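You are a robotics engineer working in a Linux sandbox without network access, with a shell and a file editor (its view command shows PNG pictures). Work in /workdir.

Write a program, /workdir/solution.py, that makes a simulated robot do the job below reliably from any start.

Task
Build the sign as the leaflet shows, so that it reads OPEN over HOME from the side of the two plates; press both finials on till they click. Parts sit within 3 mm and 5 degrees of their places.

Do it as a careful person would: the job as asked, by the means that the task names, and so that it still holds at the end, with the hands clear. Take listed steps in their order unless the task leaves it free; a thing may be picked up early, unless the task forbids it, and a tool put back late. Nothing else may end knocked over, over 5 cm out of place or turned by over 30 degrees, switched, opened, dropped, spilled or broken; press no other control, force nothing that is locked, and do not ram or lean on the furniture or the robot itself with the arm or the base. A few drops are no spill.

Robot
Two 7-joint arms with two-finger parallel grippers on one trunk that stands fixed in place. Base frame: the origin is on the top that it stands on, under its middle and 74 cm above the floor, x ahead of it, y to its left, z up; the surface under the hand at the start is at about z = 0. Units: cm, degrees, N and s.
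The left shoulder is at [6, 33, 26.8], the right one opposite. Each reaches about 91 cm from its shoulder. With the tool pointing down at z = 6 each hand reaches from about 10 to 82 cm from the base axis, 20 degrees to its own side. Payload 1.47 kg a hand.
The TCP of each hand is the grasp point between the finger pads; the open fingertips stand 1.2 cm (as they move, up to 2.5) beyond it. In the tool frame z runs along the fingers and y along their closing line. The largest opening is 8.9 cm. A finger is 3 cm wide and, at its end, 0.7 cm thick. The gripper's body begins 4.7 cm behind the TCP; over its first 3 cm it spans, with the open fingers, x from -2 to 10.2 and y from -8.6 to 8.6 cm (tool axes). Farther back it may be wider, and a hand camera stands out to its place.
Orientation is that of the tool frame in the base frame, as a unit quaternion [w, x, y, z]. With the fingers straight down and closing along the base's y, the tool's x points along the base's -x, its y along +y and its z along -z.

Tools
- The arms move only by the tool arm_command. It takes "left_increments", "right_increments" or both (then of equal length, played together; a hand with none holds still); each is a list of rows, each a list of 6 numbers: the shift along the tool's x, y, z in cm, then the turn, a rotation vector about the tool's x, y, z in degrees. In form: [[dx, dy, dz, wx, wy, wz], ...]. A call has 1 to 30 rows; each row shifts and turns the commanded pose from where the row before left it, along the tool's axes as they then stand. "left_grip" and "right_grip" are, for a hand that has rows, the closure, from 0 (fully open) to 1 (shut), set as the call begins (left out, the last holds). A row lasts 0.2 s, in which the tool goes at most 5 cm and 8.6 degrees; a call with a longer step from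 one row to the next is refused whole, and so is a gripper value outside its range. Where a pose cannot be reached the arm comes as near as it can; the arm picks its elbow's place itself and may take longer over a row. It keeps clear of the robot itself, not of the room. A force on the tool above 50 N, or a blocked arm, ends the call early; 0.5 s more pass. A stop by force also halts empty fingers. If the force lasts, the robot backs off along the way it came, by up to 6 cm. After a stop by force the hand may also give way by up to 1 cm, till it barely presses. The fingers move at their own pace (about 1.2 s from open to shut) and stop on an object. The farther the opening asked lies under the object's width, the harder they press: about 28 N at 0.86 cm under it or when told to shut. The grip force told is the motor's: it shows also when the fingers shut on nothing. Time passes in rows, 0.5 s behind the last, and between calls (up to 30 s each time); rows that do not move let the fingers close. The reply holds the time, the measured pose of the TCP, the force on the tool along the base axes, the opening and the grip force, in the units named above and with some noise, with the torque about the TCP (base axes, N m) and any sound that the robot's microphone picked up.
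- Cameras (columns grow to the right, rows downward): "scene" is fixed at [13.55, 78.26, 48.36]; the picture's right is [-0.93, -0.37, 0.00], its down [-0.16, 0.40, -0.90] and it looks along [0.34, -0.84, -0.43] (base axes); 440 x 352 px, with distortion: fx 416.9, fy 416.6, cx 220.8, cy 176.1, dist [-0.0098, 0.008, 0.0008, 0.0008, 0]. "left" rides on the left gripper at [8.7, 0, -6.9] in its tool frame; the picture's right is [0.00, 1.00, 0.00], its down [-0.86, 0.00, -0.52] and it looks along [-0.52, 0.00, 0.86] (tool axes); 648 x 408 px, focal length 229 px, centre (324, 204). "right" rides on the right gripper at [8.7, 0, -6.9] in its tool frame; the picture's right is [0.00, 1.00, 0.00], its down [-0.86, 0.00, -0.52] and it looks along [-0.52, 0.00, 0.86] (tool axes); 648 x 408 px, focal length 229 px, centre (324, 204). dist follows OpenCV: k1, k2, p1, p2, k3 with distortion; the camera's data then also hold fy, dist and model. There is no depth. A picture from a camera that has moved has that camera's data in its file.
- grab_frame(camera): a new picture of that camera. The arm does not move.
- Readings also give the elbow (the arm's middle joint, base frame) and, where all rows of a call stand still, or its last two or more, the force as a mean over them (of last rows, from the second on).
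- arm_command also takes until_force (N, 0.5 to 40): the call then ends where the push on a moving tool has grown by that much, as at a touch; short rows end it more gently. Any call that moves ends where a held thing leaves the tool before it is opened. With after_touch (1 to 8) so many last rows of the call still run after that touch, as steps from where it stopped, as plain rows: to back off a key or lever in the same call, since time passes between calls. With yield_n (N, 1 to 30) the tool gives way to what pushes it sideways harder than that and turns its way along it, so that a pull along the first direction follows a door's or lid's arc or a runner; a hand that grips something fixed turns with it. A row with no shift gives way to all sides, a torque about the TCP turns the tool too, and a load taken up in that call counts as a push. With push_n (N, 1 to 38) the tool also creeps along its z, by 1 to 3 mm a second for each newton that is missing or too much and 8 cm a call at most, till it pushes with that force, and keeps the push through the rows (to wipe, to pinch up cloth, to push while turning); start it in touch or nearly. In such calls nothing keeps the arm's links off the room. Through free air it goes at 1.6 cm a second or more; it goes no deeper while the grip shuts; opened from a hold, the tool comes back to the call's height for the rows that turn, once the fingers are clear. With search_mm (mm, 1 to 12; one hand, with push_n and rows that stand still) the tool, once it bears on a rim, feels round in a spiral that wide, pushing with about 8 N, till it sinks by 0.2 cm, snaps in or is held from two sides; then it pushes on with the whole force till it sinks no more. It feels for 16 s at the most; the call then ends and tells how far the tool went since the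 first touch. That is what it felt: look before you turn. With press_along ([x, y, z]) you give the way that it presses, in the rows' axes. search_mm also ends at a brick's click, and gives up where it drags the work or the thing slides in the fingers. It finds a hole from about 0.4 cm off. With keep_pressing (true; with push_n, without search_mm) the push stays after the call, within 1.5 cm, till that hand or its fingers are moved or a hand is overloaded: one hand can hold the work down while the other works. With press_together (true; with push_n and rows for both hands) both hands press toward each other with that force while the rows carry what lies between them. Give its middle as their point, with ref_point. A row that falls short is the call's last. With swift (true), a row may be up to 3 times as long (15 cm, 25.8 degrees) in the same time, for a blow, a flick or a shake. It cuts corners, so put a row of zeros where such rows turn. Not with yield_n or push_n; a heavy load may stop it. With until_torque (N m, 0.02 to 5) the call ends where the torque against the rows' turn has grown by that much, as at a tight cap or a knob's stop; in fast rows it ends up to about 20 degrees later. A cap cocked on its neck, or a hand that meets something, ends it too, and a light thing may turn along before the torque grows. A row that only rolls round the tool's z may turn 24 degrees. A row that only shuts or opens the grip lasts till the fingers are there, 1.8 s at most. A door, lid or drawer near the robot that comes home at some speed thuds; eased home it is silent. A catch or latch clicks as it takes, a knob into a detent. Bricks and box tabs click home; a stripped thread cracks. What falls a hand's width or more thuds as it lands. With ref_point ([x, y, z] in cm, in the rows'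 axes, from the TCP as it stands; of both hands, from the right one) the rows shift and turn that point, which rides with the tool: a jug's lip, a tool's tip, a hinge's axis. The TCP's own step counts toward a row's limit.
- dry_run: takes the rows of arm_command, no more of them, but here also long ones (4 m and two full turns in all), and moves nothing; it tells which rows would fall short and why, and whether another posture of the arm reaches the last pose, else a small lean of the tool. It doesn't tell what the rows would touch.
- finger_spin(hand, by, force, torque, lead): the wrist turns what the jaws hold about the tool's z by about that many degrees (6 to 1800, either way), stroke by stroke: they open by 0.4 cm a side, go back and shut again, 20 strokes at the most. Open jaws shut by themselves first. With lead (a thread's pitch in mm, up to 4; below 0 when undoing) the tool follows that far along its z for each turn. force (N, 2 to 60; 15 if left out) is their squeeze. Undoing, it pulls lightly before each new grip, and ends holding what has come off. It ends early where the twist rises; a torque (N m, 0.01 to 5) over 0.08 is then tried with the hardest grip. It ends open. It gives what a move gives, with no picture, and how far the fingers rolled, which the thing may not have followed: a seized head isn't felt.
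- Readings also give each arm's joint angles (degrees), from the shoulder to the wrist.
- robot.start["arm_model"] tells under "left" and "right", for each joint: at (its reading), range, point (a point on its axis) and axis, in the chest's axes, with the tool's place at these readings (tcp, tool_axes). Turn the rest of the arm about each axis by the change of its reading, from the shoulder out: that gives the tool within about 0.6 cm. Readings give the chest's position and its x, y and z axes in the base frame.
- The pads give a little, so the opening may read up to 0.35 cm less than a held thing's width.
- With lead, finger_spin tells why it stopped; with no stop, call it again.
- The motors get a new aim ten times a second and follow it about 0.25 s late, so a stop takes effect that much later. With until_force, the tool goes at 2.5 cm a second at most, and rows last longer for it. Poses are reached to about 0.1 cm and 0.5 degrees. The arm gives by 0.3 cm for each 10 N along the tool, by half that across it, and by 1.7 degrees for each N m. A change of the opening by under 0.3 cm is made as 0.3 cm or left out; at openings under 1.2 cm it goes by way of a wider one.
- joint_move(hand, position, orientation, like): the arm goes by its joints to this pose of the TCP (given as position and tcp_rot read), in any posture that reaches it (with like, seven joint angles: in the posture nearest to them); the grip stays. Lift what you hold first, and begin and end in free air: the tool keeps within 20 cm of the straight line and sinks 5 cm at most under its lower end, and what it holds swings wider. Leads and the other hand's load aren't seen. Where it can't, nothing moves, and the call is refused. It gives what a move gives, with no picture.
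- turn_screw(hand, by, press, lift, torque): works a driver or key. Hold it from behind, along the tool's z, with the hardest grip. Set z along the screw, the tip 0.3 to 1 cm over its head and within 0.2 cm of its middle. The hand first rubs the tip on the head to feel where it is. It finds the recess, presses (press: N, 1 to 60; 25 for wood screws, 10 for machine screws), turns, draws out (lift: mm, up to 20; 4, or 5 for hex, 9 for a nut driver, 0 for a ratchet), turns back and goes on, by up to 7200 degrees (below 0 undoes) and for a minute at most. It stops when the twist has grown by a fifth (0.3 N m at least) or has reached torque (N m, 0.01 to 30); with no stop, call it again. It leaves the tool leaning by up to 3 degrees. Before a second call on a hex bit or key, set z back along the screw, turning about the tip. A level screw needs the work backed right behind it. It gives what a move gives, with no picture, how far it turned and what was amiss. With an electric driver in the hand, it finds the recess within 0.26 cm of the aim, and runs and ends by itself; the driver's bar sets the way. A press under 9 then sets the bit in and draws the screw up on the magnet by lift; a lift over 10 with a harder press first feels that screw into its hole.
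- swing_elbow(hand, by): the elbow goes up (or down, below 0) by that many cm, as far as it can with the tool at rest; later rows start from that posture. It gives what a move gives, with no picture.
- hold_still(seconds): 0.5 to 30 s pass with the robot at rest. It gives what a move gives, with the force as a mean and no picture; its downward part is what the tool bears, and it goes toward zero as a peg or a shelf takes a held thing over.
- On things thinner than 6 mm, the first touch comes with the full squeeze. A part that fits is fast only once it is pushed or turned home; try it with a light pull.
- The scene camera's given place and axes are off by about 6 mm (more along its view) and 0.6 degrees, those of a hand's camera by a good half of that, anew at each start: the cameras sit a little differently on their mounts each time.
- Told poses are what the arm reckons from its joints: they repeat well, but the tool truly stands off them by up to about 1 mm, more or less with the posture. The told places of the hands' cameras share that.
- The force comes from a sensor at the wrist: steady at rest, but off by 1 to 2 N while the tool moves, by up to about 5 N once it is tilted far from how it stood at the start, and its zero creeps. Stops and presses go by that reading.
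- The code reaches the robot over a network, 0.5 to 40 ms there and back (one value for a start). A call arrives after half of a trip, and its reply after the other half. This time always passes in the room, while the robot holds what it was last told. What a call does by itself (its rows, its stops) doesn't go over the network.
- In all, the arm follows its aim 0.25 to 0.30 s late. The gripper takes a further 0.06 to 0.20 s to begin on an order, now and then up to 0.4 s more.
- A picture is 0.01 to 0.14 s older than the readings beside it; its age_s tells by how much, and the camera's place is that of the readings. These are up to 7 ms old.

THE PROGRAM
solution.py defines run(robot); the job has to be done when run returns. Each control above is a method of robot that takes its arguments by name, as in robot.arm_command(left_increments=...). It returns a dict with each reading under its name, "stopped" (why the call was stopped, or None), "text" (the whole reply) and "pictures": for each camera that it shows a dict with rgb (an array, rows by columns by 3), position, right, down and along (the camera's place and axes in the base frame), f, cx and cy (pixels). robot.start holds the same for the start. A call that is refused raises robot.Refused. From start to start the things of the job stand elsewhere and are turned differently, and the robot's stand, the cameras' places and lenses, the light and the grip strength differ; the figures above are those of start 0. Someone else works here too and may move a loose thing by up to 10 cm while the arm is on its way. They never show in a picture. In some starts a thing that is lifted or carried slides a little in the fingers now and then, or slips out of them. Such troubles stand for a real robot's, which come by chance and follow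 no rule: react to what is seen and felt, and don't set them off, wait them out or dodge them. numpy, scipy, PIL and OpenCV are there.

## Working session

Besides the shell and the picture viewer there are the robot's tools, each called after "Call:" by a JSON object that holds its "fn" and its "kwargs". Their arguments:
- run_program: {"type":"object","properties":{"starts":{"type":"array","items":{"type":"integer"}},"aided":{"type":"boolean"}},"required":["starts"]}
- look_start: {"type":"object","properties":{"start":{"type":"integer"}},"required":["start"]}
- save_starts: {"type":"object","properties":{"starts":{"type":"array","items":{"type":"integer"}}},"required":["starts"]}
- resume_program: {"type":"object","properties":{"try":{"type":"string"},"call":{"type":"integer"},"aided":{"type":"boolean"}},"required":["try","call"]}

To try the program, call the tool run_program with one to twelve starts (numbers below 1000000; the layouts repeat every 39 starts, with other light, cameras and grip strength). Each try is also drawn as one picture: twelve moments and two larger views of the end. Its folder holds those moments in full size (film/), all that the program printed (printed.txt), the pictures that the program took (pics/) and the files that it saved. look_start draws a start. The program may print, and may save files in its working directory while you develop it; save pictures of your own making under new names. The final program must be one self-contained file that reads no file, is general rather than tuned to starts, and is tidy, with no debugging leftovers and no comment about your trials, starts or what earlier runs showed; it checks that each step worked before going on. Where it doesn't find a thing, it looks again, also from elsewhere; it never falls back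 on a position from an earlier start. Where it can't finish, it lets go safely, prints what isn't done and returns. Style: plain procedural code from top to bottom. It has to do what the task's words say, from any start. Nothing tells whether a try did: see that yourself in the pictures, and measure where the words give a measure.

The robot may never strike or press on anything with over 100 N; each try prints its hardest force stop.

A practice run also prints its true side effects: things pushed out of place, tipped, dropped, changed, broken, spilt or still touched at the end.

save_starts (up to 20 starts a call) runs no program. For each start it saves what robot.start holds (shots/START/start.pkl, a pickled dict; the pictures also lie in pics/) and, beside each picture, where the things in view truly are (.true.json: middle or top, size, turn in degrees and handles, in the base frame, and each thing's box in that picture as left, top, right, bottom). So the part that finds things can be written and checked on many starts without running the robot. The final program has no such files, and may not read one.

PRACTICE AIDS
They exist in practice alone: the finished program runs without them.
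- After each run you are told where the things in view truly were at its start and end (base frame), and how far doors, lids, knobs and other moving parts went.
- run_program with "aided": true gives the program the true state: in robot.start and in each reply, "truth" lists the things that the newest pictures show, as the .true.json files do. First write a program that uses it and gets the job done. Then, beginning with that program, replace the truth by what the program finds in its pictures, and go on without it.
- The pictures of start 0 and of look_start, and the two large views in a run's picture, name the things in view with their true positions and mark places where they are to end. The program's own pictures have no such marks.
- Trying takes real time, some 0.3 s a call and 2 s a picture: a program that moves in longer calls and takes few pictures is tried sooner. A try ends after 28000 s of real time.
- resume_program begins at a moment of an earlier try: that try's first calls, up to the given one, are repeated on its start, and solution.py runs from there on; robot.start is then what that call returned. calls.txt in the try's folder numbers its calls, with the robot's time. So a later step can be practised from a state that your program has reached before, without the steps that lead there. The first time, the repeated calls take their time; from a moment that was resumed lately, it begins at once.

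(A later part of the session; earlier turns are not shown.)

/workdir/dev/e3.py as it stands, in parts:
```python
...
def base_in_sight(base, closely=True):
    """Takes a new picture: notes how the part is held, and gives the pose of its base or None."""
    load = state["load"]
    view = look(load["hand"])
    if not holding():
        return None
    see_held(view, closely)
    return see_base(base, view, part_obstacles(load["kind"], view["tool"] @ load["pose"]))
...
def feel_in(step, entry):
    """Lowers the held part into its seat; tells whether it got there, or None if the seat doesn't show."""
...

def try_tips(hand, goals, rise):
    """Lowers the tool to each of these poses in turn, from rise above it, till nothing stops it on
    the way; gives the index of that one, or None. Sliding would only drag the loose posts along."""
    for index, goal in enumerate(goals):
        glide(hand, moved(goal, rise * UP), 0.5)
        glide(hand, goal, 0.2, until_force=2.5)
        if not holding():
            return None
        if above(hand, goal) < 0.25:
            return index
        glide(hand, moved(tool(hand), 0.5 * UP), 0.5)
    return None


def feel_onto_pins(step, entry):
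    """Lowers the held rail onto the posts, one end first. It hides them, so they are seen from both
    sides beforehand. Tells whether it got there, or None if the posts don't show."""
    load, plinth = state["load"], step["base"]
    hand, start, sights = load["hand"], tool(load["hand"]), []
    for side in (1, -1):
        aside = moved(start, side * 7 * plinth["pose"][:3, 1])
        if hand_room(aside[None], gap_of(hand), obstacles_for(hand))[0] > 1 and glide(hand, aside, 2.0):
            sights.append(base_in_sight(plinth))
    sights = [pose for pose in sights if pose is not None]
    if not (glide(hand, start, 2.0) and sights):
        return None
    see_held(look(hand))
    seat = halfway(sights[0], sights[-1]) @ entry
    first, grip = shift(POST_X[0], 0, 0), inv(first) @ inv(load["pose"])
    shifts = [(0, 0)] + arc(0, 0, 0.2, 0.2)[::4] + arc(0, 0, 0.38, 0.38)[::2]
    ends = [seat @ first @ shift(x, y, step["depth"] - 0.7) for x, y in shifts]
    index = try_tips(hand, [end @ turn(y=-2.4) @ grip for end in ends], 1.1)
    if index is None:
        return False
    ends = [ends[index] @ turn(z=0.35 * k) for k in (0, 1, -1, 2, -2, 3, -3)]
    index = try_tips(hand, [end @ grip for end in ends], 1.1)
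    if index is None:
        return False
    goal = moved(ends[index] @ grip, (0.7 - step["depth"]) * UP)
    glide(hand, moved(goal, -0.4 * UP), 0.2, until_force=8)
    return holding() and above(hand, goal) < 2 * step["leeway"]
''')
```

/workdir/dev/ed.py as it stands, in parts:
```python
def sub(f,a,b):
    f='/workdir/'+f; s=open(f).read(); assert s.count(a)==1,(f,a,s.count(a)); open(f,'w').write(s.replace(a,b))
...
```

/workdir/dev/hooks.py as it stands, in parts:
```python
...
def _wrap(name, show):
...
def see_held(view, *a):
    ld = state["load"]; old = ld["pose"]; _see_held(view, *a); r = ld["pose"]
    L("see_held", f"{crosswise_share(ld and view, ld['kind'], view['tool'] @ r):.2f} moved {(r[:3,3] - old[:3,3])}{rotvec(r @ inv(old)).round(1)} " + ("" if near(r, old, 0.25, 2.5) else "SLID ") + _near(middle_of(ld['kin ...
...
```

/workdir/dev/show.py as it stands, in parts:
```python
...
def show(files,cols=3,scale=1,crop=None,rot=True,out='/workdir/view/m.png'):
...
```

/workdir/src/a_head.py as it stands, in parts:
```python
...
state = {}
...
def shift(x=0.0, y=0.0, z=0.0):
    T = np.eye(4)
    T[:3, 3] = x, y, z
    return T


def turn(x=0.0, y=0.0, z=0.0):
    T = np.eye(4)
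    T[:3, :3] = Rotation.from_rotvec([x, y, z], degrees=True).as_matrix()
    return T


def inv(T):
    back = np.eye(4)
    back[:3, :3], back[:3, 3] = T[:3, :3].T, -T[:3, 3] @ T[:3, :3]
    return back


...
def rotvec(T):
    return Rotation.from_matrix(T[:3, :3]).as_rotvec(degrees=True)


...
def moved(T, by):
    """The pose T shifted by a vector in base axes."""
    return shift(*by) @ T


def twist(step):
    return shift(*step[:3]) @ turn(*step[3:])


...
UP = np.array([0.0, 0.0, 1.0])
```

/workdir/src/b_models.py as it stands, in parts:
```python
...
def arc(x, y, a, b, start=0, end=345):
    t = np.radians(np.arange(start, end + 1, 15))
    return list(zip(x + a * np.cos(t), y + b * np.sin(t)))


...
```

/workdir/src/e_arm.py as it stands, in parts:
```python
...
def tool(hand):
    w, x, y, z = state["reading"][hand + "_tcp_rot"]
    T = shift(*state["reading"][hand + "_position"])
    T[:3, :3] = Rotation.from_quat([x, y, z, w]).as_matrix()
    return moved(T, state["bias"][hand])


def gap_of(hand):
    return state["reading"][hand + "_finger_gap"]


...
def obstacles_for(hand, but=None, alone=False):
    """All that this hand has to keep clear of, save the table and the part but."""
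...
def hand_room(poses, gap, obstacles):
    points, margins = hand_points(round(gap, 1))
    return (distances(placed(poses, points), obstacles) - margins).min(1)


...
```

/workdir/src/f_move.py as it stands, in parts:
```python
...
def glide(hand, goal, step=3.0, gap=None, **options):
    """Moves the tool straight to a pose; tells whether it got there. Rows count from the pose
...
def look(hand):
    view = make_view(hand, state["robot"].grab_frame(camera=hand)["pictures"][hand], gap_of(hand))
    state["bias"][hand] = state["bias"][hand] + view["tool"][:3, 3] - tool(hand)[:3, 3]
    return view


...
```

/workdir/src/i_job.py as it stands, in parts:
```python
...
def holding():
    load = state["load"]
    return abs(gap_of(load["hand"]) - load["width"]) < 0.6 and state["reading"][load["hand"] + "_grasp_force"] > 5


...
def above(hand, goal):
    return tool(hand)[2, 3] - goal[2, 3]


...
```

```bash
cd /workdir && cat src/g_plan.py src/h_look.py
```

```text
# ---------------------------------------------------------------- planning

SLOT_DEPTH = 1.6
JAW_PLAY, RELEASE_PLAY = 1.4, 0.6
HARD_GRIP, HARD_CARRY = 8, 11


def holds(kind):
    """Ways to hold a part: closing axis, spot, width, how far the fingertips pass the spot, cost."""
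    if kind in GLYPHS:
        return [(1, (0, 0, 5), GLYPH_THICKNESS, 1.3, 0), (0, (0, 0, 5), 4.1, 1.7, 4), (0, (0, 0, 2.6), 4.3, 1, 5)]
    if kind == "post":
        return [(axis, (0, 0, z), 1.8, 1.3, abs(z - 6) / 5) for z in (4.5, 6, 7.8) for axis in (0, 1)]
    if kind == "finial":
        return [(1, BALL, 2 * BALL_RADIUS, 1.3, 0), (2, (0, 0, 1.7), 3.4, 1.3, 3)]
    if kind == "rail":
        return [(1, (x, 0, 1.1), 3.4, 0.7, abs(x) / 4) for x in (0, -6.2, 6.2)]
    span = SIZE[kind][0]
    return ([(1, (x, 0, 2), 1.6, -0.5, abs(x) / 3) for x in (0, 2 - span / 2, span / 2 - 2)]
            + [(2, (x, 0, 1.8), 3.6, 1, 1) for x in (0, 3 - span / 2, span / 2 - 3)]
            + [(0, (0, 0, 1.8), span, 1, 4)] * (span + JAW_PLAY < FULL_GAP))


def grips_for(kind, pose):
    """Tool poses that grip a part where it rests, with their widths and costs."""
    found, floor = [], max(0, apply(pose, part_points(kind))[:, 2].min()) + 0.25
    for axis, spot, width, past, cost in holds(kind):
        slope = np.arcsin(np.clip(pose[2, axis], -1, 1))
        frame = shift(*apply(pose, spot)) @ turn(z=heading(pose[:3, axis]) - 90) @ turn(x=np.degrees(slope))
        reach = min(past, (frame[2, 3] - floor - (width / 2 + 1.4) * abs(np.sin(slope))) / np.cos(slope))
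        if abs(slope) > 0.85 or reach < min(past, -0.45):
            continue
        for lean in (0, 15, -15, 30, -30, 45, -45, 60, -60):
            side = np.sign(lean or 1) * 1.55
            corner = (frame @ shift(side * (1 - abs(lean) / 45), 0, -reach) @ turn(y=lean)
                      @ shift(x=-side, z=fingertip(width)))
            found += [(corner @ DOWN @ turn(z=flip), width, cost + (lean / 35) ** 2 + 3 * abs(slope)) for flip in (0, 180)]
    poses, widths, costs = (np.array([entry[i] for entry in found]) for i in range(3))
    poses, body = poses.reshape(-1, 4, 4), hand_points(FULL_GAP)[0]
    clear = [distances(apply(each, body[body[:, 2] < -4.6]), part_obstacles(kind, pose)).min() > 0.2 for each in poses]
    return poses[clear], widths[clear], costs[clear]


def approaches(hand, poses, outs, gaps, obstacles, loads=None):
    """For tool poses and the shifts that lead away from them: the postures at the outer ends
    and their costs. loads holds the points of what is carried along the way."""
    shifts = np.tile(np.eye(4), (len(poses), 1, 1))
    room = np.full(len(poses), 30.0)
    for share in (0, 0.1, 0.3, 0.6, 1):
        shifts[:, :3, 3] = share * outs
        for gap in np.unique(gaps):
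            chosen = (gaps == gap) & (room > 0.1)
            if chosen.any():
                room[chosen] = np.minimum(room[chosen], hand_room((shifts @ poses)[chosen], gap, obstacles))
        if loads is not None:
            room = np.minimum(room, distances(loads + share * outs[:, None], obstacles).min(1) + 0.3)
    points, margins = hand_points(2.0)
    heights = placed(poses, points)[..., 2]
    room = np.where(heights.min(1) > -0.1, np.minimum(room, heights[:, margins > 0.4].min(1) - 1), 0)
    best, costs, clear = np.zeros((len(poses), 7)), np.full(len(poses), np.inf), np.flatnonzero(room > 0.1)
    if len(clear):
        q, cost = postures(hand, poses[clear])
        index, seed = np.nonzero(np.isfinite(cost))
        if len(index):
            q, cost, index = q[index, seed], cost[index, seed], clear[index]
            outer, arrived = converge(hand, (shifts @ poses)[index], q)
            arm = np.minimum(*(arm_room(hand, each, 3.0, obstacles + [TABLE]) for each in (q, outer)))
            cost = np.maximum(cost, awkwardness(hand, outer)) + np.where(arrived & (arm > 1), 0, np.inf)
            cost += np.clip(1 - arm / 4, 0, 1) * 2 + np.clip(1 - room[index], 0, 1) * 4
            cost += np.maximum(doubt(hand, q, 3.0), doubt(hand, outer, 3.0))
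            for i in np.argsort(-cost):
                best[index[i]], costs[index[i]] = outer[i], cost[i]
    return best, costs


def pick_options(hand, part):
    """All grips of a part that this hand can take."""
    kind, pose = part["kind"], part["pose"]
    poses, widths, costs = (np.concatenate([column] * 2) for column in grips_for(kind, pose))
    if not len(poses):
        return []
    outs = np.tile(UP * 8, (len(poses), 1))
    outs[len(poses) // 2:] = -poses[len(poses) // 2:, :3, 2] * 8 + UP
    costs[len(poses) // 2:] += 0.3
    load = np.tile(apply(pose, part_points(kind)), (len(poses), 1, 1))
    q, cost = approaches(hand, poses, outs, widths + JAW_PLAY, obstacles_for(hand, part, alone=True), load)
    options = [{"hand": hand, "grip": inv(pose) @ poses[i], "width": widths[i], "out": outs[i], "posture": q[i],
                "cost": costs[i] + cost[i]} for i in np.flatnonzero(np.isfinite(cost))]
    return sorted(options, key=lambda option: option["cost"])


def put_options(hand, part, grips, widths, goals, rise):
    """For each grip the best of the goal poses: its index, the posture above it and a cost."""
    poses = (goals[None] @ grips[:, None]).reshape(-1, 4, 4)
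    q, cost = approaches(hand, poses, np.tile(UP * rise, (len(poses), 1)),
                         np.repeat(widths, len(goals)) + RELEASE_PLAY, obstacles_for(hand, part, alone=True))
    cost = cost.reshape(len(grips), -1)
    best = np.arange(len(grips)), cost.argmin(1)
    return best[1], q.reshape(len(grips), -1, 7)[best], cost[best]


def turned_alike(kind, pose):
    count = SYMMETRY.get(kind, 1)
    return np.array([pose @ turn(z=360 * i / count) for i in range(count)])


def lean_cost(poses):
    return (np.degrees(np.arccos(np.clip(-poses[..., 2, 2], -1, 1))) / 40) ** 2


def plan_carry(part, goals, rise):
    """The best hand and grip to take a part to one of the goal poses, or None."""
    best = None
    for hand in HANDS if len(goals) else ():
        options = pick_options(hand, part)
        for option in options:
            option["cost"] += lean_cost(goals[0] @ option["grip"]) + 0.4 * parked(hand)
        options.sort(key=lambda option: option["cost"])
        for i in range(0, len(options), 8):
            batch = options[i:i + 8]
            if best and batch[0]["cost"] + 0.5 > best["cost"]:
                break
            _, _, costs = put_options(hand, part, np.array([option["grip"] for option in batch]),
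                                      np.array([option["width"] for option in batch]), goals, rise)
            for option, cost in zip(batch, costs):
                option["cost"] += cost
                if np.isfinite(cost) and (best is None or option["cost"] < best["cost"]):
                    best = option
    return best


def open_places(part):
    """Poses in which a part can be put down in the open, away from the sign."""
    plinth = state["parts"][0]["pose"]
    cells = np.dstack([GROUND, np.full(GROUND.shape[:2], 1.5)])[::4, ::4].reshape(-1, 3)
    offsets = cells - state["leaflet"][:3, 3]
    cells = cells[(cells[:, 0] > 14) & (offsets[:, 0] < -4) & (offsets[:, 1] > -28) & (offsets[:, 1] < 40)]
    room = distances(cells, obstacles_for("left", part, alone=True)) - max(SIZE[part["kind"]]) / 2
    room = np.minimum(room, distances(cells, [block(plinth, (-17.5, 17.5), (-5.6, 40), (0, 3))]) - 4)
    worth, places = np.minimum(room, 6) - length(cells - plinth[:3, 3]) / 30, []
    while len(places) < 8 * 12 and room[worth.argmax()] > 0.5 and np.isfinite(worth.max()):
        cell = cells[worth.argmax()]
        places += [shift(*cell[:2]) @ turn(z=yaw) @ usual_rest(part["kind"]) for yaw in range(0, 360, 30)]
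        worth[length(cells - cell) < 9] = -np.inf
    return np.array(places).reshape(-1, 4, 4)


def stopovers(part, goals, rise):
    """The places on the table from which a part is best carried on to one of the goal poses."""
    places, rest = open_places(part), usual_rest(part["kind"])
    grips, widths, costs = grips_for(part["kind"], rest)
    grips, onward = inv(rest) @ grips, np.full(len(places), np.inf)
    costs = costs + lean_cost(goals[0] @ grips)
    likely = np.argsort(costs)[:14]
    for hand in HANDS if len(places) else ():
        totals = costs[likely] + put_options(hand, part, grips[likely], widths[likely], goals, rise)[2]
        for total, i in sorted(zip(totals, likely))[:2]:
            if np.isfinite(total):
                _, picks = approaches(hand, places @ grips[i], np.tile(UP * 8, (len(places), 1)),
                                      np.full(len(places), widths[i] + JAW_PLAY), obstacles_for(hand, part, alone=True))
                onward = np.minimum(onward, total + picks)
    best = np.argsort(onward)[:24]
    return places[best[onward[best] < onward.min(initial=99) + 3]]


def pick_cost(part, among):
    """The cost of the best grip of a part, if only these other parts were there."""
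    parts, state["parts"] = state["parts"], among
    cost = min([option["cost"] for hand in HANDS for option in pick_options(hand, part)], default=np.inf)
    state["parts"] = parts
    return cost


def shut_in_by(kind, pose):
    """The loose parts that would be hard to take once a part of this kind stands at this pose."""
    sign = state["parts"][:1] + state["seated"]
    return [part for part in loose() if distances(part["pose"][:3, 3], part_obstacles(kind, pose)) < 20
            and pick_cost(part, sign + [{"kind": kind, "pose": pose}]) > max(HARD_GRIP, pick_cost(part, sign) + 1)]


def loose():
    return [part for part in state["parts"][1:] if part["pose"] is not None and "seat" not in part]


# ---------------------------------------------------------------- looking round

# Places over the table, from the plinth, and the ways in which the camera faces there.
STATIONS = ((12, 32, 180), (12, 26, 60), (-2, 40, 110), (-16, 32, 160), (-14, 16, -110), (8, 8, 130),
            (-18, -4, 180), (10, -4, -60), (12, -26, -130), (-2, -30, -70), (-16, -24, -160), (-16, -8, -70))
GROUPS = (["rail"], ["day"], ["time"], ["post"], ["finial"], list(GLYPHS))


def best_plinth(views):
    finds = [find for spot in likely_spots(votes(views, "wood", 3.0), "plinth", np.eye(4), 3)
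             for find in search("plinth", spot, np.eye(4), views, 2.0, 0.4) if find["match"][1] > 0.45]
    return max(finds, key=lambda find: find["match"][0])["pose"] if finds else None


def find_plinth():
    """Finds the plinth and the leaflet behind it, from the start or else from high above."""
    views = [make_view(hand, state["reading"]["pictures"][hand], gap_of(hand)) for hand in HANDS]
    for y in (0, -35, 30, None):
        pose = best_plinth(views)
        if pose is not None:
            leaflet, share = find_leaflet(views, pose)
            if share > 0.35:
                state["parts"][0]["pose"], state["leaflet"] = pose, leaflet
                return True
        if y is not None:
            views += visit([viewpoint(np.array([32.0, y, 0]), 0, 32, 0, (0, -30, 30))])
    return False


def tour(stations, middle, height):
    return visit([viewpoint(middle * (1, 1, 0) + (x, y, 0), azimuth, height, 0, (0, -30, 30))
                  for x, y, azimuth in stations])


def close_up(part):
    """A viewpoint that shows a part well: an upright letter's face, or anything else from above."""
    kind, pose = part["kind"], part["pose"]
    lean = 15 if kind in GLYPHS else 0
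    return viewpoint(middle_of(kind, pose)[:3, 3], heading(pose[:3, 1]), 13, lean, (0, -25, 25, 180, 155, 205))


def lost():
    return [part for part in state["parts"] if part["pose"] is None]


def identify(views, fallen):
    """Finds the lost parts in these views; those that are in doubt get a closer look."""
    for kinds in GROUPS:
        parts = [part for part in lost() if part["kind"] in kinds]
        if parts:
            rests = rests_of(parts[0]["kind"]) if fallen else [usual_rest(parts[0]["kind"])]
            locate(parts, views, rests)
            doubtful = [part for part in parts if part["pose"] is not None and not part["sure"]]
            if doubtful:
                views += visit([close_up(part) for part in doubtful])
                for part in doubtful:
                    part["pose"] = None
                locate([part for part in lost() if part["kind"] in kinds], views, rests)
    for part in loose():
        y = middle_of(part["kind"], part["pose"])[1, 3] - state["leaflet"][1, 3]
        state["sides"] = min(state["sides"][0], y - 7), max(state["sides"][1], y + 5)
    return not lost()


def look_all_over(views, fallen):
    """Tours the table, from other sides each time, till all parts are found."""
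    for turn_by, nearer in ((0, 0), (100, 8), (-100, 3)):
        stations = [(x - nearer, y, azimuth + turn_by) for x, y, azimuth in STATIONS]
        views += tour(stations, state["parts"][0]["pose"][:3, 3], 26)
        if not state["calibrated"] and {view["hand"] for view in views} == set(HANDS):
            calibrate(views, state["parts"][0])
            state["calibrated"] = True
        if identify(views, fallen):
            return True
    return False


def find_again(parts, spot, fallen):
    """Looks for parts that aren't where they were: first round that spot, then all over."""
    for part in parts:
        part["pose"] = None
    views = tour([(0, 0, azimuth) for azimuth in (0, 90, 180, 270)], spot, 22)
    return identify(views, fallen) or look_all_over(views, True)


def rests_of(kind):
    """The ways in which a part can come to lie."""
    turns = [turn(y=90), np.eye(4)] if kind == "post" else [turn(y=85), np.eye(4)] if kind == "finial" else [
        np.eye(4), turn(x=90), turn(x=-90)]
    return [resting(kind, rotation) for rotation in turns]


# ---------------------------------------------------------------- watching parts

IN_HAND = np.array([0.15, 0.03, 0.1, 0.3, 0.7, 0.3])
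SLID = np.array([0.4, 0.03, 0.4, 0.3, 1.0, 0.3])
SIGN_PLAY = np.array([0.3, 0.3, 0.15, 0.15, 0.15, 0.6])
SEAT_PLAY = np.array([0.08, 0.08, 0.3, 2.0, 2.0, 1.0])
ANYHOW = np.array([0.6, 0.6, 0.6, 10.0, 10.0, 6.0])


def cover_for(part):
    """What may hide a part's edges."""
    return [box for each in state["parts"] if each is not part and each["pose"] is not None
            for box in part_obstacles(each["kind"], each["pose"])]


def best_slide(models, view, axes, span):
    """The shift along two axes that best lays models (kind, pose, cover) on a view's edges."""
    slides = np.mgrid[-10:11, -10:11].reshape(2, -1).T / 10
    found = sum(agreement(view, kind, pose, "coarse", slides * span, cover, axes)[0] for kind, pose, cover in models)
    return shift(*slides[np.argmax(found * (1 - 0.15 * length(slides)))] * span @ axes)


def refit(part, view):
    """The best pose of a loose part near its known one, and how well the view bears it out."""
    kind, cover = part["kind"], cover_for(part)
    pose = best_slide([(kind, part["pose"], cover)], view, np.eye(3)[:2], 1.0) @ part["pose"]
    pose = refine(kind, pose, [view], ON_TABLE / (3, 3, 1, 1, 1, 2), middle_of(kind, pose), cover=cover)
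    return pose, match(kind, pose, [view], cover)[1] / LEAST_MATCH[COLOUR[kind]]


def still_there(part, view):
    """Refines a loose part's pose in a close view; tells whether it shows there."""
    pose, borne_out = refit(part, view)
    there = borne_out > 1.3 or borne_out > 1 and tint(part["kind"], pose, [view]) > 0.4
    if there:
        part["pose"] = pose
    return there


def vanished(part, view):
    """Whether a view shows well that a loose part isn't in its place."""
    kind, pose = part["kind"], part["pose"]
    whole = len(outline(kind, apply(inv(pose), camera_of(view)[:3, 3]))[0])
    shown = in_sight(view, *project(view, seen_outline(view, kind, pose, cover_for(part))[0])).sum()
    return length(pose[:3, 3] - view["tool"][:3, 3]) < 22 and shown > 0.7 * whole and refit(part, view)[1] < 0.6


def crosswise_share(view, kind, pose):
    """How well a view bears out those edges of a held part that show a slide between the pads."""
    found, sought = agreement(view, kind, pose, "fine", crosswise=True)
    return found[0] / (sought + 5)


def see_held(view, closely=True):
    """Notes where the held part is in the hand. It may have slid or swung between the pads."""
    load = state["load"]
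    kind, expected, pads = load["kind"], view["tool"] @ load["pose"], view["tool"] @ shift(z=1.5)
    pose = refine(kind, expected, [view], IN_HAND, pads, (3, 2, 2, 1.5)) if closely else expected
    share = crosswise_share(view, kind, pose)
    if share < (0.5 if closely else 0.25):
        slides, rivals = np.mgrid[-1.5:1.51:0.15, -1.5:1.51:0.15].reshape(2, -1).T, [(share + 0.15, pose)]
        for notch in (0, -1, 1, -2, 2, -4, 4, -6, 6):
            swung = pads @ turn(y=notch * 26 / max(SIZE[kind])) @ inv(pads) @ expected
            found, _ = agreement(view, kind, swung, "coarse", slides, axes=pads[:3, [0, 2]].T, crosswise=True)
            slide = slides[np.argmax(found * (1 - 0.2 * length(slides)))]
            rival = refine(kind, moved(swung, pads[:3, [0, 2]] @ slide), [view], SLID, pads, (5, 4, 3, 2, 2, 1.5))
            rivals.append((crosswise_share(view, kind, rival) - 0.1 * abs(notch) ** 0.7 - 0.1 * length(slide), rival))
        pose = max(rivals, key=lambda rival: rival[0])[1]
    load["slid"] |= not near(pose, expected, 0.25, 2.5)
    load["pose"] = inv(view["tool"]) @ pose


def moved_models(models, motion):
    return [(kind, motion @ pose, [(motion @ middle, half, radius) for middle, half, radius in cover])
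            for kind, pose, cover in models]


def see_sign(view, cover):
    """How the plinth and all that sits on it stand off their known places in this view, or None."""
    plinth = state["parts"][0]
    models = [(part["kind"], part["pose"], cover + cover_for(part)) for part in [plinth] + state["seated"]]
    slid = best_slide(models, view, view["told"][:3, :2].T, 0.6)
    motion = fit_together(moved_models(models, slid), [view], SIGN_PLAY, slid @ plinth["pose"], (4, 3, 2, 2, 1.5)) @ slid
    found, sought = np.sum([np.hstack(agreement(view, kind, pose, "fine", cover=boxes))
                            for kind, pose, boxes in moved_models(models, motion)], 0)
    state["dbg"] = found, sought
    return motion if found > 0.35 * sought else None


def see_base(base, view, cover):
    """The pose of the plinth or the rail as this view shows it, or None. Their places are noted."""
    motion = see_sign(view, cover)
    if motion is None:
        return None
    plinth = state["parts"][0]
    shown, pose = motion @ plinth["pose"], motion @ base["pose"]
    if base is not plinth:
        pose = refine(base["kind"], pose, [view], np.array([0.1, 0.1, 0.03, 0.1, 0.1, 0.3]), reaches=(3, 2, 1.5),
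                      cover=cover + cover_for(base))
        base["seat"] = levelled(inv(shown) @ pose, base["seat"][2, 3])
    move_sign(levelled(shown, 0))
    return pose


def levelled(pose, height):
    return shift(*pose[:2, 3], height) @ turn(z=heading(pose[:3, 0]))


def move_sign(pose):
    state["parts"][0]["pose"] = pose
    for part in state["seated"]:
        part["pose"] = part["base"]["pose"] @ part["seat"]


def find_sign(views):
    """Finds the plinth anew; tells whether it shows."""
    pose = best_plinth(views) if views else None
    if pose is not None:
        move_sign(pose)
    return pose is not None


def sits(part, base, seat, view):
    """Whether a view shows a part in its seat."""
    kind, cover = part["kind"], cover_for(part)
    shown = see_base(base, view, [])
    if shown is None:
        return False
    pose = refine(kind, shown @ seat, [view], SEAT_PLAY, cover=cover)
    share = match(kind, pose, [view], cover)[1]
    state["dbg"] = share, inv(shown @ seat) @ pose
    return share > LEAST_MATCH[COLOUR[kind]] and near(pose, shown @ seat, 0.28, 4.5)
```

```bash
cd /workdir && cat dev/hooks.py mk.sh mkx.sh lg.sh ev.sh dev/ed.py dev/rp.py; ls; ls dev; cat dev/extra.py
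```

```text
# ================================================================ DEV HOOKS
import pickle, time, os, traceback
np.set_printoptions(legacy="1.25", precision=2, suppress=True, linewidth=220)
_log = open("log.txt", "w")
_n = [0]; _calls = []
def L(*a):
    print(_n[0], f"t{state['reading']['clock']:.0f} c{time.process_time():.0f}", *a, file=_log, flush=True)
def _f(T): return f"{T[:3,3]}{rotvec(T).round(1)}"
class _R:
    def __init__(s, r): s._r = r; s.start = r.start; s.Refused = r.Refused
    def __getattr__(s, k):
        f = getattr(s._r, k)
        def g(**a):
            try: r = f(**a)
            except s.Refused as e:
                _n[0] += 1; L("REFUSED", k, e); raise
            _n[0] += 1
            if k != "dry_run": _calls.append((k, a, {x: y for x, y in r.items() if x not in ("pictures", "text", "truth")}, {c: {x: y for x, y in p.items() if x != "rgb"} for c, p in r.get("pictures", {}).items()}))
            if k == "dry_run": return r
            if "truth" in r: state["truth"] = r["truth"]
            if k != "grab_frame":
                h = a.get("hand") or ("left" if "left_increments" in a else "right")
                extra = [x for x in r["text"].split("\n") if any(w in x.lower() for w in ("sound", "click", "thud", "felt", "search", "slid", "heard"))]
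                keys = {x: y for x, y in r.items() if x not in s.start and x not in ("pictures", "text", "truth", "stopped") and "mean force" not in x and "joints allow" not in x}
                if r["stopped"] or extra or keys or "until_force" in a or "push_n" in a:
                    L("   ", k, h[0], {x: y for x, y in a.items() if "incr" not in x and x not in ("position", "orientation", "like", "hand")}, "stop:", r["stopped"] and r["stopped"][11:90], r[h + "_position"], "F", r[h + "_contact_force"], "gap", r[h + "_finger_gap"], extra, keys)
                open("texts.txt", "a").write(f"#{_n[0]} {k}\n{r['text']}\n")
            return r
        return g
def _wrap(name, show):
    f = globals()[name]
    def g(*a, **k):
        r = f(*a, **k)
        try:
            m = show(r, *a, **k)
            if m is not None: L(name, m)
        except Exception: L(name, "LOGERR", traceback.format_exc()[-300:])
        return r
    globals()[name] = g
def _snap(name):
    pickle.dump({k: v for k, v in state.items() if k not in ("robot", "truth")} | {"reading": {k: v for k, v in state["reading"].items() if k not in ("pictures", "truth")}}, open(name, "wb"))
os.makedirs("snap", exist_ok=True)
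def _near(p):
    T = state.get("truth")
    if not T: return ""
    t = min(T, key=lambda t: length(np.array(t["centre"]) - p))
    return f"truth {t['name'][-8:]} d{np.array(t['centre']) - p} yaw {t['yaw']} tilt {t['tilt']}"
_wrap("look", lambda r, hand: _snap(f"snap/look{_n[0]:04d}.pkl"))
_wrap("find_plinth", lambda r: (r, state["parts"][0]["pose"] is not None and _f(state["parts"][0]["pose"])))
_wrap("calibrate", lambda r, v, p: " ".join(_f(state["camera_error"][h]) for h in HANDS))
_wrap("locate", lambda r, parts, views, rests: f"{len(views)}v " + " ".join(p["kind"] + (" MISSING" if p["pose"] is None else f"{p['pose'][:3,3].round(1)}{p['dbg'][0]:.2f}/{p['dbg'][1]:.0f}") for p in parts))
_wrap("plan_carry", lambda r, part, goals, rise: part["kind"] + (" none" if r is None else f" {r['hand']} cost {r['cost']:.1f} grip {_f(r['grip'])} out {r['out']}"))
_wrap("stopovers", lambda r, *a: len(r))
_wrap("travel", lambda r, hand, q: None if r else f"FAILED {hand} {joints(hand)} -> {q}")
_wrap("still_there", lambda r, part, view: f"{r} {part['kind']} {refit(part, view)[1] * LEAST_MATCH[COLOUR[part['kind']]]:.2f} {part['pose'][:3,3]} " + _near(middle_of(part["kind"], part["pose"])[:3, 3]))
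_wrap("vanished", lambda r, part, view: None if not r else f"{part['kind']} {refit(part, view)[1]:.2f} {part['pose'][:3,3]} " + _near(middle_of(part["kind"], part["pose"])[:3, 3]))
_see_held = see_held
def see_held(view, *a):
    ld = state["load"]; old = ld["pose"]; _see_held(view, *a); r = ld["pose"]
    L("see_held", f"{crosswise_share(ld and view, ld['kind'], view['tool'] @ r):.2f} moved {(r[:3,3] - old[:3,3])}{rotvec(r @ inv(old)).round(1)} " + ("" if near(r, old, 0.25, 2.5) else "SLID ") + _near(middle_of(ld['kind'], view['tool'] @ r)[:3, 3]))
_wrap("see_sign", lambda r, view, cover: f"{state['dbg'][0] / state['dbg'][1]:.2f} of {state['dbg'][1]:.0f} " + ("NONE" if r is None else _f(inv(state["parts"][0]["pose"]) @ r @ state["parts"][0]["pose"])))
_wrap("sits", lambda r, part, base, seat, view: f"{r} {part['kind']} " + (f"{state['dbg'][0]:.2f} {_f(state['dbg'][1])} " if np.ndim(state['dbg'][1]) else "") + _near(middle_of(part["kind"], base["pose"] @ seat)[:3, 3]))
_wrap("aim", lambda r, base, entry, *a: None if r is None else f"miss {tool(state['load']['hand'])[:3,3] - r[:3,3]} {rotvec(tool(state['load']['hand']) @ inv(r))}")
_wrap("above", lambda r, hand, goal: f"{tool(hand)[:3,3] - goal[:3,3]}")
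for _name in ("take", "move_over", "clear_round", "confirm", "press"): _wrap(_name, lambda r, part, *a: f"{part['kind']} {r}")
for _name in ("put_down", "feel_in", "give_up_load", "find_sign"): _wrap(_name, lambda r, *a: f"{r}")
_wrap("shut_in_by", lambda r, *a: [p["kind"] for p in r] or None)
_wrap("holding", lambda r: None if r else f"LOST {state['load']['kind']} gap {gap_of(state['load']['hand'])} at {tool(state['load']['hand'])[:3,3]}")
_wrap("find_again", lambda r, parts, near, fallen: f"{[p['kind'] for p in parts]} {r} near {near} fallen {fallen}")
_build = build
_step = [0]
def build(step):
    _step[0] += 1
    if _step[0] < FIRST: return True
    if _step[0] > LAST: return False
    _snap(f"snap/step{_step[0]:02d}.pkl"); L("=== STEP", _step[0], step["kind"])
    return _build(step)
_run = run
FIRST, LAST, RESUME, FIX = 1, 99, None, False
def run(robot):
    global find_plinth, look_all_over
    if RESUME:
        keep = find_plinth, look_all_over
        def find_plinth():
            global find_plinth, look_all_over
            if _n[0] == 0:
                old = pickle.loads(RESUME); _n[0] = RESUME_CALL
                state.update({k: v for k, v in old.items() if k != "reading"})
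            def look_all_over(*a):
                global look_all_over
                look_all_over = keep[1]; return True
            return True
    if RESUME:
        global leaflet_steps
        _steps = leaflet_steps
        def leaflet_steps():
            find_plinth(); return _steps()
    try: _run(_R(robot))
    except Exception: print(traceback.format_exc()[-900:])
    L("END"); _snap("snap/end.pkl"); pickle.dump(_calls, open("calls.pkl", "wb"))
#!/bin/bash
# usage: mk.sh [last step] [run dir, first step [end]] ; extra overrides in dev/extra.py
cd /workdir; cat src/*.py > solution.py; [ -s dev/extra.py ] && cat dev/extra.py >> solution.py; cat dev/hooks.py >> solution.py
echo "LAST = ${1:-99}" >> solution.py
if [ -n "$2" ]; then
 if [ -n "$4" ]; then c=$(grep " END" runs/$2/log.txt | cut -d' ' -f1); f=end; else c=$(grep "=== STEP $3 " runs/$2/log.txt | head -1 | cut -d' ' -f1); f=$(printf step%02d $3); fi
 python3 -c "print('FIRST, RESUME_CALL, RESUME =',$3,',',$c,',',repr(open('runs/$2/snap/$f.pkl','rb').read()))" >> solution.py; echo "resume call $c"
fi
python3 -m py_compile solution.py
#!/bin/bash
# usage: mkx.sh run snapfile call experiment.py
cd /workdir; cat src/*.py dev/hooks.py $4 > solution.py
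python3 -c "print('RESUME_CALL, RESUME =',$3,',',repr(open('runs/$1/snap/$2.pkl','rb').read()))" >> solution.py
cat >> solution.py <<'X'
def run(robot):
    state.update(pickle.loads(RESUME)); state.update(robot=_R(robot), reading=robot.start); _n[0] = RESUME_CALL
    try: experiment()
    except Exception: print(traceback.format_exc()[-900:])
    L("END"); _snap("snap/end.pkl"); pickle.dump(_calls, open("calls.pkl", "wb"))
X
python3 -m py_compile solution.py
#!/bin/bash
sed "s/ c[0-9]* / /; s/truth.* d\[/d[/; s/the force on the tool changed by as much as was asked[^[]*/touch /; s/'press_along': [^]]*\]//; s/  */ /g; s/\[\] {}//; s/row [0-9]* ([a-z]* hand)://" /workdir/runs/$1/log.txt | grep -v "until_force': 6} stop: None" | cut -c1-${2:-200}
#!/bin/bash
# unusual events of runs
for d in "$@"; do echo "--- $d $(tail -1 runs/$d/printed.txt | cut -c1-60)"; ./lg.sh $d ${W:-170} | grep -E "LOST|SLID|vanished|still_there False|REFUSED|FAILED|sits False|search_mm|MISSING|NONE|shut_in|move_over|clear_round|thud|feel_in (False|None)|press|find_sign|passed its limit|blocked|LOGERR|give_up" | grep -v -E "${X:-zzzz}" | sed "s/arm_command . {'push_n': 8, 'search_mm': 3, } stop: */SEARCH /; s/ gap [0-9.]* *$//; s/{'stopped.*//" | uniq -f2; done
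def sub(f,a,b):
    f='/workdir/'+f; s=open(f).read(); assert s.count(a)==1,(f,a,s.count(a)); open(f,'w').write(s.replace(a,b))
def func(f,name,new):
    """replace a top-level function"""
    import re
    f='/workdir/'+f; s=open(f).read(); m=re.search(r'^def '+name+r'\(.*?(?=^\S|\Z)',s,re.S|re.M); assert m,name
    old=m.group(0); tail=old[len(old.rstrip('\n')):]
    open(f,'w').write(s[:m.start()]+(new.strip('\n')+tail if new else '')+s[m.end():])
from tp import *
def replay(run,n):
    """state and view at look n of a run"""
    d=f'/workdir/runs/{run}'; state.update(load(f'{d}/snap/look{n:04d}.pkl'))
    f=sorted(glob.glob(f'{d}/pics/*.json'),key=lambda f:int(f.split('/')[-1].split('_')[0]))[-len(looks(run)):][looks(run).index(n)]; hand=f.split('_')[-1][:-5]; p=json.load(open(f)); p['rgb']=cv2.imread(f[:-4]+'png')[:,:,::-1].copy()
    return make_view(hand,p,gap_of(hand))
def looks(run): return sorted(int(f[-8:-4]) for f in glob.glob(f'/workdir/runs/{run}/snap/look*.pkl'))
__pycache__
dev
ev.sh
lg.sh
mk.sh
mkx.sh
pics
runs
shots
solution.py
src
start0
view
base.py
col.py
collect.txt
e1.py
e2.py
e3.py
ed.py
extra.py
geo.py
hooks.py
kin.py
lay.py
leaflets.pkl
lib.py
mont.py
ortho.py
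rect.py
rows.pkl
rp.py
show.py
sv.py
t1.py
t10.py
t11.py
t12.py
t13.py
t14.py
t15.py
t16.py
t2.py
t20.py
t21.py
t22.py
t23.py
t24.py
t25.py
t26.py
t27.py
t28.py
t29.py
t3.py
t30.py
t31.py
t32.py
t33.py
t34.py
t35.py
t36.py
t37.py
t38.py
t39.py
t4.py
t40.py
t5.py
t6.py
t7.py
t8.py
t9.py
tile.py
tp.py
truth.py
x1.py
```

```bash
cd /workdir && python3 - <<'EOF'
s=open('dev/e3.py').read()
i=s.index("def try_tips(")
s=s[:i]+'''def feel_onto_pins(step, entry):
    """Lowers the held rail onto the posts. It hides them, so they are seen from both sides beforehand.
    Sliding would only drag the loose posts along, so it is lifted between tries. Tells whether it
    got there, or None if the posts don't show."""
    load, plinth, depth = state["load"], step["base"], step["depth"]
    hand, start, sights = load["hand"], tool(load["hand"]), []
    for side in (1, -1):
        aside = moved(start, side * 7 * plinth["pose"][:3, 1])
        if hand_room(aside[None], gap_of(hand), obstacles_for(hand))[0] > 1 and glide(hand, aside, 2.0):
            sights.append(base_in_sight(plinth))
    sights = [pose for pose in sights if pose is not None]
    glide(hand, start, 2.0)
    if not sights:
        return None
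    seat = halfway(sights[0], sights[-1]) @ entry
    misses = [shift(x, y) for x, y in [(0, 0)] + arc(0, 0, 0.2, 0.2)[::6]] + [turn(z=0.6), turn(z=-0.6)]
    for miss in misses + [shift(x, y) for x, y in arc(0, 0, 0.35, 0.35)[::3]]:
        if not holding():
            break
        see_held(look(hand))
        goal = seat @ miss @ inv(load["pose"])
        glide(hand, moved(goal, (depth + 0.4) * UP), 0.5)
        moment = np.array(state["reading"][hand + "_moment"])
        if (glide(hand, moved(goal, (depth - 0.6) * UP), 0.2, until_force=3)
                and abs((state["reading"][hand + "_moment"] - moment) @ seat[:3, 1]) < 0.15):
            glide(hand, moved(goal, -0.4 * UP), 0.2, until_force=8)
            if above(hand, goal) < 2 * step["leeway"]:
                return holding()
        glide(hand, moved(tool(hand), (depth + 0.9 - above(hand, goal)) * UP), 0.5)
    return False
\'\'\')
sub('src/i_job.py','entered = feel_in(step, entry)','entered = (feel_onto_pins if kind == "rail" else feel_in)(step, entry)')
sub('src/a_head.py',\'\'\'

DOWN = turn(y=180)\'\'\',\'\'\'

def halfway(a, b):
    step = inv(a) @ b
    return a @ twist(np.r_[step[:3, 3], rotvec(step)] / 2)


DOWN = turn(y=180)\'\'\')
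sub('dev/hooks.py','_wrap("aim", ','#_wrap("aim", ')
sub('dev/hooks.py',"state['dbg'][0] / state['dbg'][1]:.2f} of","state['dbg'][0] / (state['dbg'][1] + 1e-6):.2f} of")
sub('dev/hooks.py','"put_down", "feel_in",','"put_down", "feel_in", "feel_onto_pins",')
sub('dev/hooks.py','"F", r[h + "_contact_force"],','"F", r[h + "_contact_force"], *(["M", r[h + "_moment"]] if state["load"] and state["load"]["kind"] == "rail" else []),')
'''
open('dev/e3.py','w').write(s)
EOF
cp -r src src_bak3; cd dev && python3 e3.py && cd .. && sed -i 's/feel_in (False|None)/feel_[a-z_]* (False|None)/' ev.sh && ./mk.sh 9 020_start54 7; for s in 54 57 58 59; do grep -c REFUSED runs/020_start$s/log.txt; grep "=== STEP 7" runs/020_start$s/log.txt; done; head -3 runs/020_start54/calls.txt
```

```text
resume call 179
0
179 t349 c136 === STEP 7 rail
0
253 t471 c178 === STEP 7 rail
11
253 t480 c193 === STEP 7 rail
0
176 t351 c144 === STEP 7 rail
1 8.7 s joint_move
2 10.9 s joint_move
3 10.9 s grab_frame
```

Call:
{"fn": "resume_program", "kwargs": {"try": "020_start54", "call": 179, "aided": true}}

```text
start 54: the program ran to its end; ended at 525 s after 111 calls; force stops 0; side effects: none; picture: runs/022_start54/film.png
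truly, at the start (base frame, cm): sign plinth middle [40.7, -4.3, 1.5], turned -89.0 degrees; letter rail middle [17.5, -9.6, 1.1], turned -94.0 degrees; block letter middle [21.3, 32.1, 3.4], turned -28.0 degrees; block letter middle [50.3, 36.1, 3.4], turned -39.0 degrees; block letter middle [39.1, 34.7, 3.4], turned 59.0 degrees; block letter middle [54.7, 30.2, 3.4], turned -158.0 degrees; block letter middle [47.8, 23.2, 3.4], turned -79.0 degrees; block letter middle [25.3, 16.7, 3.4], turned -74.0 degrees; block letter middle [51.8, 9.9, 3.4], turned -102.0 degrees; block letter middle [41.6, 21.0, 3.4], turned -14.0 degrees; sign post middle [35.1, -30.8, 0.9], turned 96.0 degrees; sign post middle [42.6, -37.7, 0.9], turned 81.0 degrees; day plate middle [26.4, -20.9, 1.8], turned 127.0 degrees; time plate middle [51.2, -20.7, 1.8], turned 115.0 degrees; ball finial middle [62.1, -33.3, 1.3], turned -56.0 degrees; ball finial middle [50.7, -34.7, 1.3], turned 149.0 degrees
truly, at the end (base frame, cm): sign plinth middle [40.7, -4.3, 1.5], turned -89.0 degrees; letter rail middle [42.3, -4.3, 11.9], turned 91.0 degrees; block letter middle [42.2, 5.0, 4.8], turned -89.0 degrees; block letter middle [42.3, -1.2, 4.8], turned 91.0 degrees; block letter middle [42.4, -7.4, 4.8], turned -89.0 degrees; block letter middle [54.7, 30.2, 3.4], turned -158.0 degrees; block letter middle [47.8, 23.2, 3.4], turned -79.0 degrees; block letter middle [25.3, 16.7, 3.4], turned -74.0 degrees; block letter middle [42.5, -13.6, 4.8], turned -89.0 degrees; block letter middle [41.6, 21.0, 3.4], turned -14.0 degrees; sign post middle [42.1, 10.7, 7.9], turned 1.0 degrees; sign post middle [42.6, -19.3, 7.9], turned 91.0 degrees; day plate middle [26.4, -20.9, 1.8], turned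 127.0 degrees; time plate middle [51.2, -20.7, 1.8], turned 115.0 degrees; ball finial middle [42.6, -19.2, 14.8], turned -45.0 degrees; ball finial middle [42.1, 10.7, 14.8], turned 167.0 degrees
Not done: O, P, E, N, day, time
```

```bash
cd /workdir && ./lg.sh 022_start54 210 | head -40; ./mk.sh 7 020_start57 7
```

```text
179 t349 === STEP 7 rail
179 t349 plan_carry rail right cost 1.1 grip [0. 0. 2.84][-180. -0. 0.] out [0. 0. 8.]
184 t368 still_there True rail 0.94 [17.4 -9.62 0. ] d[ 0.1 0.02 -0. ] yaw -94.0 tilt 0
186 t369 still_there True rail 0.93 [17.42 -9.62 0. ] d[ 0.08 0.02 -0. ] yaw -94.0 tilt 0
188 t372 still_there True rail 0.90 [17.42 -9.59 0. ] d[ 0.08 -0.01 -0. ] yaw -94.0 tilt 0
191 t375 see_held 0.86 moved [-0.01 0. -0.01][ 0. -0.3 0.1] d[ 0.05 -0.06 0.01] yaw -94.0 tilt 0
191 t375 take rail True
195 t381 see_held 0.88 moved [ 0. 0. -0.][-0. 0. -0.] d[ 0.14 -0.15 0.02] yaw 91.0 tilt 0
195 t381 see_sign 0.85 of 1420 [-0.19 0.01 -0. ][-0. 0. 0.]
197 t384 see_held 0.88 moved [-0. -0. 0.][-0. 0. 0.] d[ 0.12 -0.08 0.03] yaw 91.0 tilt 0
197 t384 see_sign 0.78 of 968 [ 0. 0.03 -0.01][-0.1 0. -0.1]
199 t385 see_held 0.87 moved [-0. 0. -0.][-0. -0. -0.] d[ 0.14 -0.14 0.05] yaw 91.0 tilt 0
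201 t387 arm_command r {'until_force': 3} stop: None [42.26, -4.22, 16.63] F [-0.3, 0.0, -1.2] M [-0.01, -0.03, -0.02] gap 3.4 
202 t388 arm_command r {'until_force': 8} stop:  touch [42.36, -4.17, 13.6] F [-0.5, -0.4, 0.7] M [0.09, 0.0, 0.01] gap 3.4 [] {'stopped in row 17 (right hand)': "the force on the tool changed by as much as was
202 t393 above [ 0. 0.03 -0.01]
202 t393 feel_onto_pins True
205 t396 see_sign 0.93 of 644 [ 0.01 -0.02 0.01][-0.1 -0. -0. ]
205 t396 sits True rail 0.84 [-0.07 -0.02 -0.02][0.1 0.2 0.3] d[ 0.04 -0.09 0. ] yaw 91.0 tilt 0
205 t396 confirm rail True
205 t396 === STEP 8 finial
205 t396 plan_carry finial right cost 7.4 grip [-1.38 0. 2.17][ 0. 95. 0.] out [0. 0. 8.]
205 t396 plan_carry finial right cost 11.9 grip [-1.71 0. 2.02][115.7 -0. 137.9] out [0. 0. 8.]
209 t405 still_there False finial 0.41 [ 50.68 -32.85 1.15] d[-0.35 -0.46 0. ] yaw -141.0 tilt 85
219 t419 locate 4v finial[ 49. -34. 1.2]0.73/168
219 t419 find_again ['finial'] True near [ 50.85 -34.54 1.3 ] fallen False
219 t419 take finial False
219 t419 plan_carry finial right cost 7.0 grip [-1.7 -0. 2.85][ 0. 140. 0.] out [0. 0. 8.]
219 t419 plan_carry finial right cost 11.9 grip [-1.71 0. 2.02][115.7 -0. 137.9] out [0. 0. 8.]
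224 t432 still_there True finial 0.69 [ 49.1 -34.1 1.15] d[-0.02 0.03 0. ] yaw -141.0 tilt 85
226 t433 still_there True finial 0.75 [ 49.07 -34.04 1.15] d[ 0.02 -0.02 0. ] yaw -141.0 tilt 85
228 t436 still_there True finial 0.74 [ 49.07 -34.04 1.15] d[ 0.01 -0.04 0. ] yaw -141.0 tilt 85
231 t439 see_held 0.74 moved [ 0.05 0.01 -0. ][-0. -0. 0.] d[-0.02 -0.03 -0.11] yaw -141.0 tilt 84
231 t439 take finial True
235 t445 see_held 0.56 moved [ 0. -0. -0.01][-0. 0.1 0. ] d[ 0.25 -0.2 0.01] yaw 167.0 tilt 1
235 t445 see_sign 0.78 of 2915 [-0.04 -0.05 0.02][-0.1 -0.1 -0.1]
237 t447 see_held 0.53 moved [ 0. 0. -0.][-0. -0. -0.] d[ 0.15 -0.18 -0.01] yaw 167.0 tilt 1
237 t447 see_sign 0.79 of 3053 [ 0.02 -0. 0.04][-0.1 -0.1 -0. ]
239 t448 see_held 0.55 moved [ 0. 0. -0.][0. 0. 0.] d[ 0.18 -0.15 -0.02] yaw 168.0 tilt 1
239 t448 see_sign 0.80 of 3050 [-0.01 -0.02 0.04][-0.1 -0.1 0. ]
241 t449 arm_command r {'until_force': 5} stop:  touch [40.82, 11.51, 16.11] F [-0.4, 0.1, 1.8] gap 2.6 [] {'stopped in row 10 (right hand)': "the force on the tool changed by as much as was asked; the commande
resume call 253
```

Call:
{"fn": "resume_program", "kwargs": {"try": "020_start57", "call": 253, "aided": true}}

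```text
start 57: the program ran to its end; ended at 517 s after 28 calls; force stops 0; side effects: none; picture: runs/023_start57/film.png
truly, at the start (base frame, cm): sign plinth middle [39.0, -3.0, 1.5], turned -90.0 degrees; letter rail middle [16.9, -16.0, 1.1], turned 95.0 degrees; block letter middle [11.0, 21.1, 3.4], turned -76.0 degrees; block letter middle [25.6, -2.6, 3.4], turned -90.0 degrees; block letter middle [26.3, 9.1, 3.4], turned -6.0 degrees; block letter middle [28.7, 17.0, 3.4], turned -162.0 degrees; block letter middle [50.6, 25.9, 3.4], turned 100.0 degrees; block letter middle [29.2, 26.2, 3.4], turned -106.0 degrees; block letter middle [49.1, 1.0, 3.4], turned -96.0 degrees; block letter middle [39.4, 33.0, 3.4], turned 59.0 degrees; sign post middle [35.6, -29.6, 0.9], turned 86.0 degrees; sign post middle [42.9, -32.7, 0.9], turned 107.0 degrees; day plate middle [20.5, -36.2, 1.8], turned 4.0 degrees; time plate middle [26.6, -10.9, 1.8], turned -147.0 degrees; ball finial middle [52.3, -31.6, 1.3], turned 104.0 degrees; ball finial middle [50.5, -26.2, 1.3], turned -46.0 degrees
truly, at the end (base frame, cm): sign plinth middle [38.9, -3.0, 1.5], turned -90.0 degrees; letter rail middle [40.5, -3.0, 11.9], turned 90.0 degrees; block letter middle [40.4, 6.3, 4.8], turned -89.0 degrees; block letter middle [25.6, -2.6, 3.4], turned -90.0 degrees; block letter middle [40.5, -6.0, 4.8], turned -90.0 degrees; block letter middle [28.7, 17.0, 3.4], turned -162.0 degrees; block letter middle [40.4, 0.1, 4.8], turned -90.0 degrees; block letter middle [29.2, 26.2, 3.4], turned -106.0 degrees; block letter middle [40.5, -12.3, 4.8], turned -90.0 degrees; block letter middle [39.4, 33.0, 3.4], turned 59.0 degrees; sign post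 middle [40.3, 12.0, 7.9], turned 0.0 degrees; sign post middle [40.6, -18.0, 7.9], turned -179.0 degrees; day plate middle [20.5, -36.2, 1.8], turned 4.0 degrees; time plate middle [26.6, -10.9, 1.8], turned -147.0 degrees; ball finial middle [52.3, -31.6, 1.3], turned 104.0 degrees; ball finial middle [50.5, -26.2, 1.3], turned -46.0 degrees
Not done: finial, finial, O, P, E, N, day, time
```

```bash
cd /workdir && ./lg.sh 023_start57 180 | tail -12; ./mk.sh 7 020_start59 7
```

```text
269 t499 see_sign 0.79 of 1389 [ 0. -0.18 0.03][-0. -0. 0.1]
271 t501 see_held 0.83 moved [ 0. -0. 0.][-0. 0. 0.] d[0. 0. 0.02] yaw 91.0 tilt 1
271 t501 see_sign 0.81 of 957 [-0.03 0.01 -0.02][-0. 0. 0.1]
273 t503 see_held 0.87 moved [-0. 0. -0.][-0. -0.1 -0. ] d[0.07 0.01 0.07] yaw 90.0 tilt 1
275 t504 arm_command r {'until_force': 3} stop: None [40.46, -2.85, 17.03] F [0.3, 0.2, -0.9] M [0.01, 0.04, 0.0] gap 3.38 
276 t506 arm_command r {'until_force': 8} stop: None [40.52, -2.8, 13.98] F [-0.5, -0.5, 4.9] M [0.22, 0.09, -0.01] gap 3.38 
276 t510 above [ 0.07 -0.02 -0.06]
276 t510 feel_onto_pins True
279 t513 see_sign 0.87 of 545 [ 0.02 -0.01 -0.01][-0. 0. -0.2]
279 t513 sits True rail 0.89 [-0.04 -0. 0.02][ 0.5 -0.2 0.1] d[0.13 0.04 0. ] yaw 90.0 tilt 0
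279 t513 confirm rail True
281 t517 END
resume call 176
```

Call:
{"fn": "resume_program", "kwargs": {"try": "020_start59", "call": 176, "aided": true}}

```text
start 59: the program ran to its end; ended at 405 s after 27 calls; force stops 0; side effects: none; picture: runs/024_start59/film.png
truly, at the start (base frame, cm): sign plinth middle [39.8, -33.3, 1.5], turned -88.0 degrees; letter rail middle [19.7, -31.7, 1.1], turned -73.0 degrees; block letter middle [50.7, -25.9, 3.4], turned -137.0 degrees; block letter middle [27.1, -11.0, 3.4], turned 108.0 degrees; block letter middle [45.0, -10.3, 3.4], turned 86.0 degrees; block letter middle [38.7, -10.0, 3.4], turned 102.0 degrees; block letter middle [60.3, -1.1, 3.4], turned 45.0 degrees; block letter middle [36.0, 1.7, 3.4], turned -2.0 degrees; sign post middle [51.0, -56.6, 0.9], turned 84.0 degrees; sign post middle [44.5, -64.3, 0.9], turned 80.0 degrees; day plate middle [8.0, -59.6, 1.8], turned 26.0 degrees; time plate middle [29.9, -56.8, 1.8], turned -122.0 degrees; ball finial middle [51.2, -33.9, 1.3], turned 162.0 degrees; ball finial middle [23.2, -60.1, 1.3], turned -173.0 degrees; sign leaflet middle [66.3, -36.9, 13.3], turned -91.0 degrees; lamp leg middle [46.0, 17.5, 0.8], turned -90.0 degrees
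truly, at the end (base frame, cm): sign plinth middle [39.7, -33.3, 1.5], turned -87.0 degrees; letter rail middle [41.3, -33.3, 11.9], turned -88.0 degrees; block letter middle [41.0, -24.0, 4.8], turned -88.0 degrees; block letter middle [27.1, -11.0, 3.4], turned 108.0 degrees; block letter middle [41.5, -36.4, 4.8], turned 93.0 degrees; block letter middle [41.8, -42.6, 4.8], turned -87.0 degrees; block letter middle [41.2, -30.2, 4.8], turned 92.0 degrees; block letter middle [60.3, -1.1, 3.4], turned 45.0 degrees; block letter middle [36.0, 1.7, 3.4], turned -2.0 degrees; sign post middle [40.7, -18.2, 7.9], turned -87.0 degrees; sign post middle [42.0, -48.2, 7.9], turned 92.0 degrees; day plate middle [8.0, -59.6, 1.8], turned 26.0 degrees; time plate middle [29.9, -56.8, 1.8], turned -122.0 degrees; ball finial middle [51.2, -33.9, 1.3], turned 162.0 degrees; ball finial middle [23.2, -60.1, 1.3], turned -173.0 degrees; lamp foot middle [37.0, 48.5, 8.1], turned -90.0 degrees
Not done: finial, finial, O, P, E, N, day, time
```

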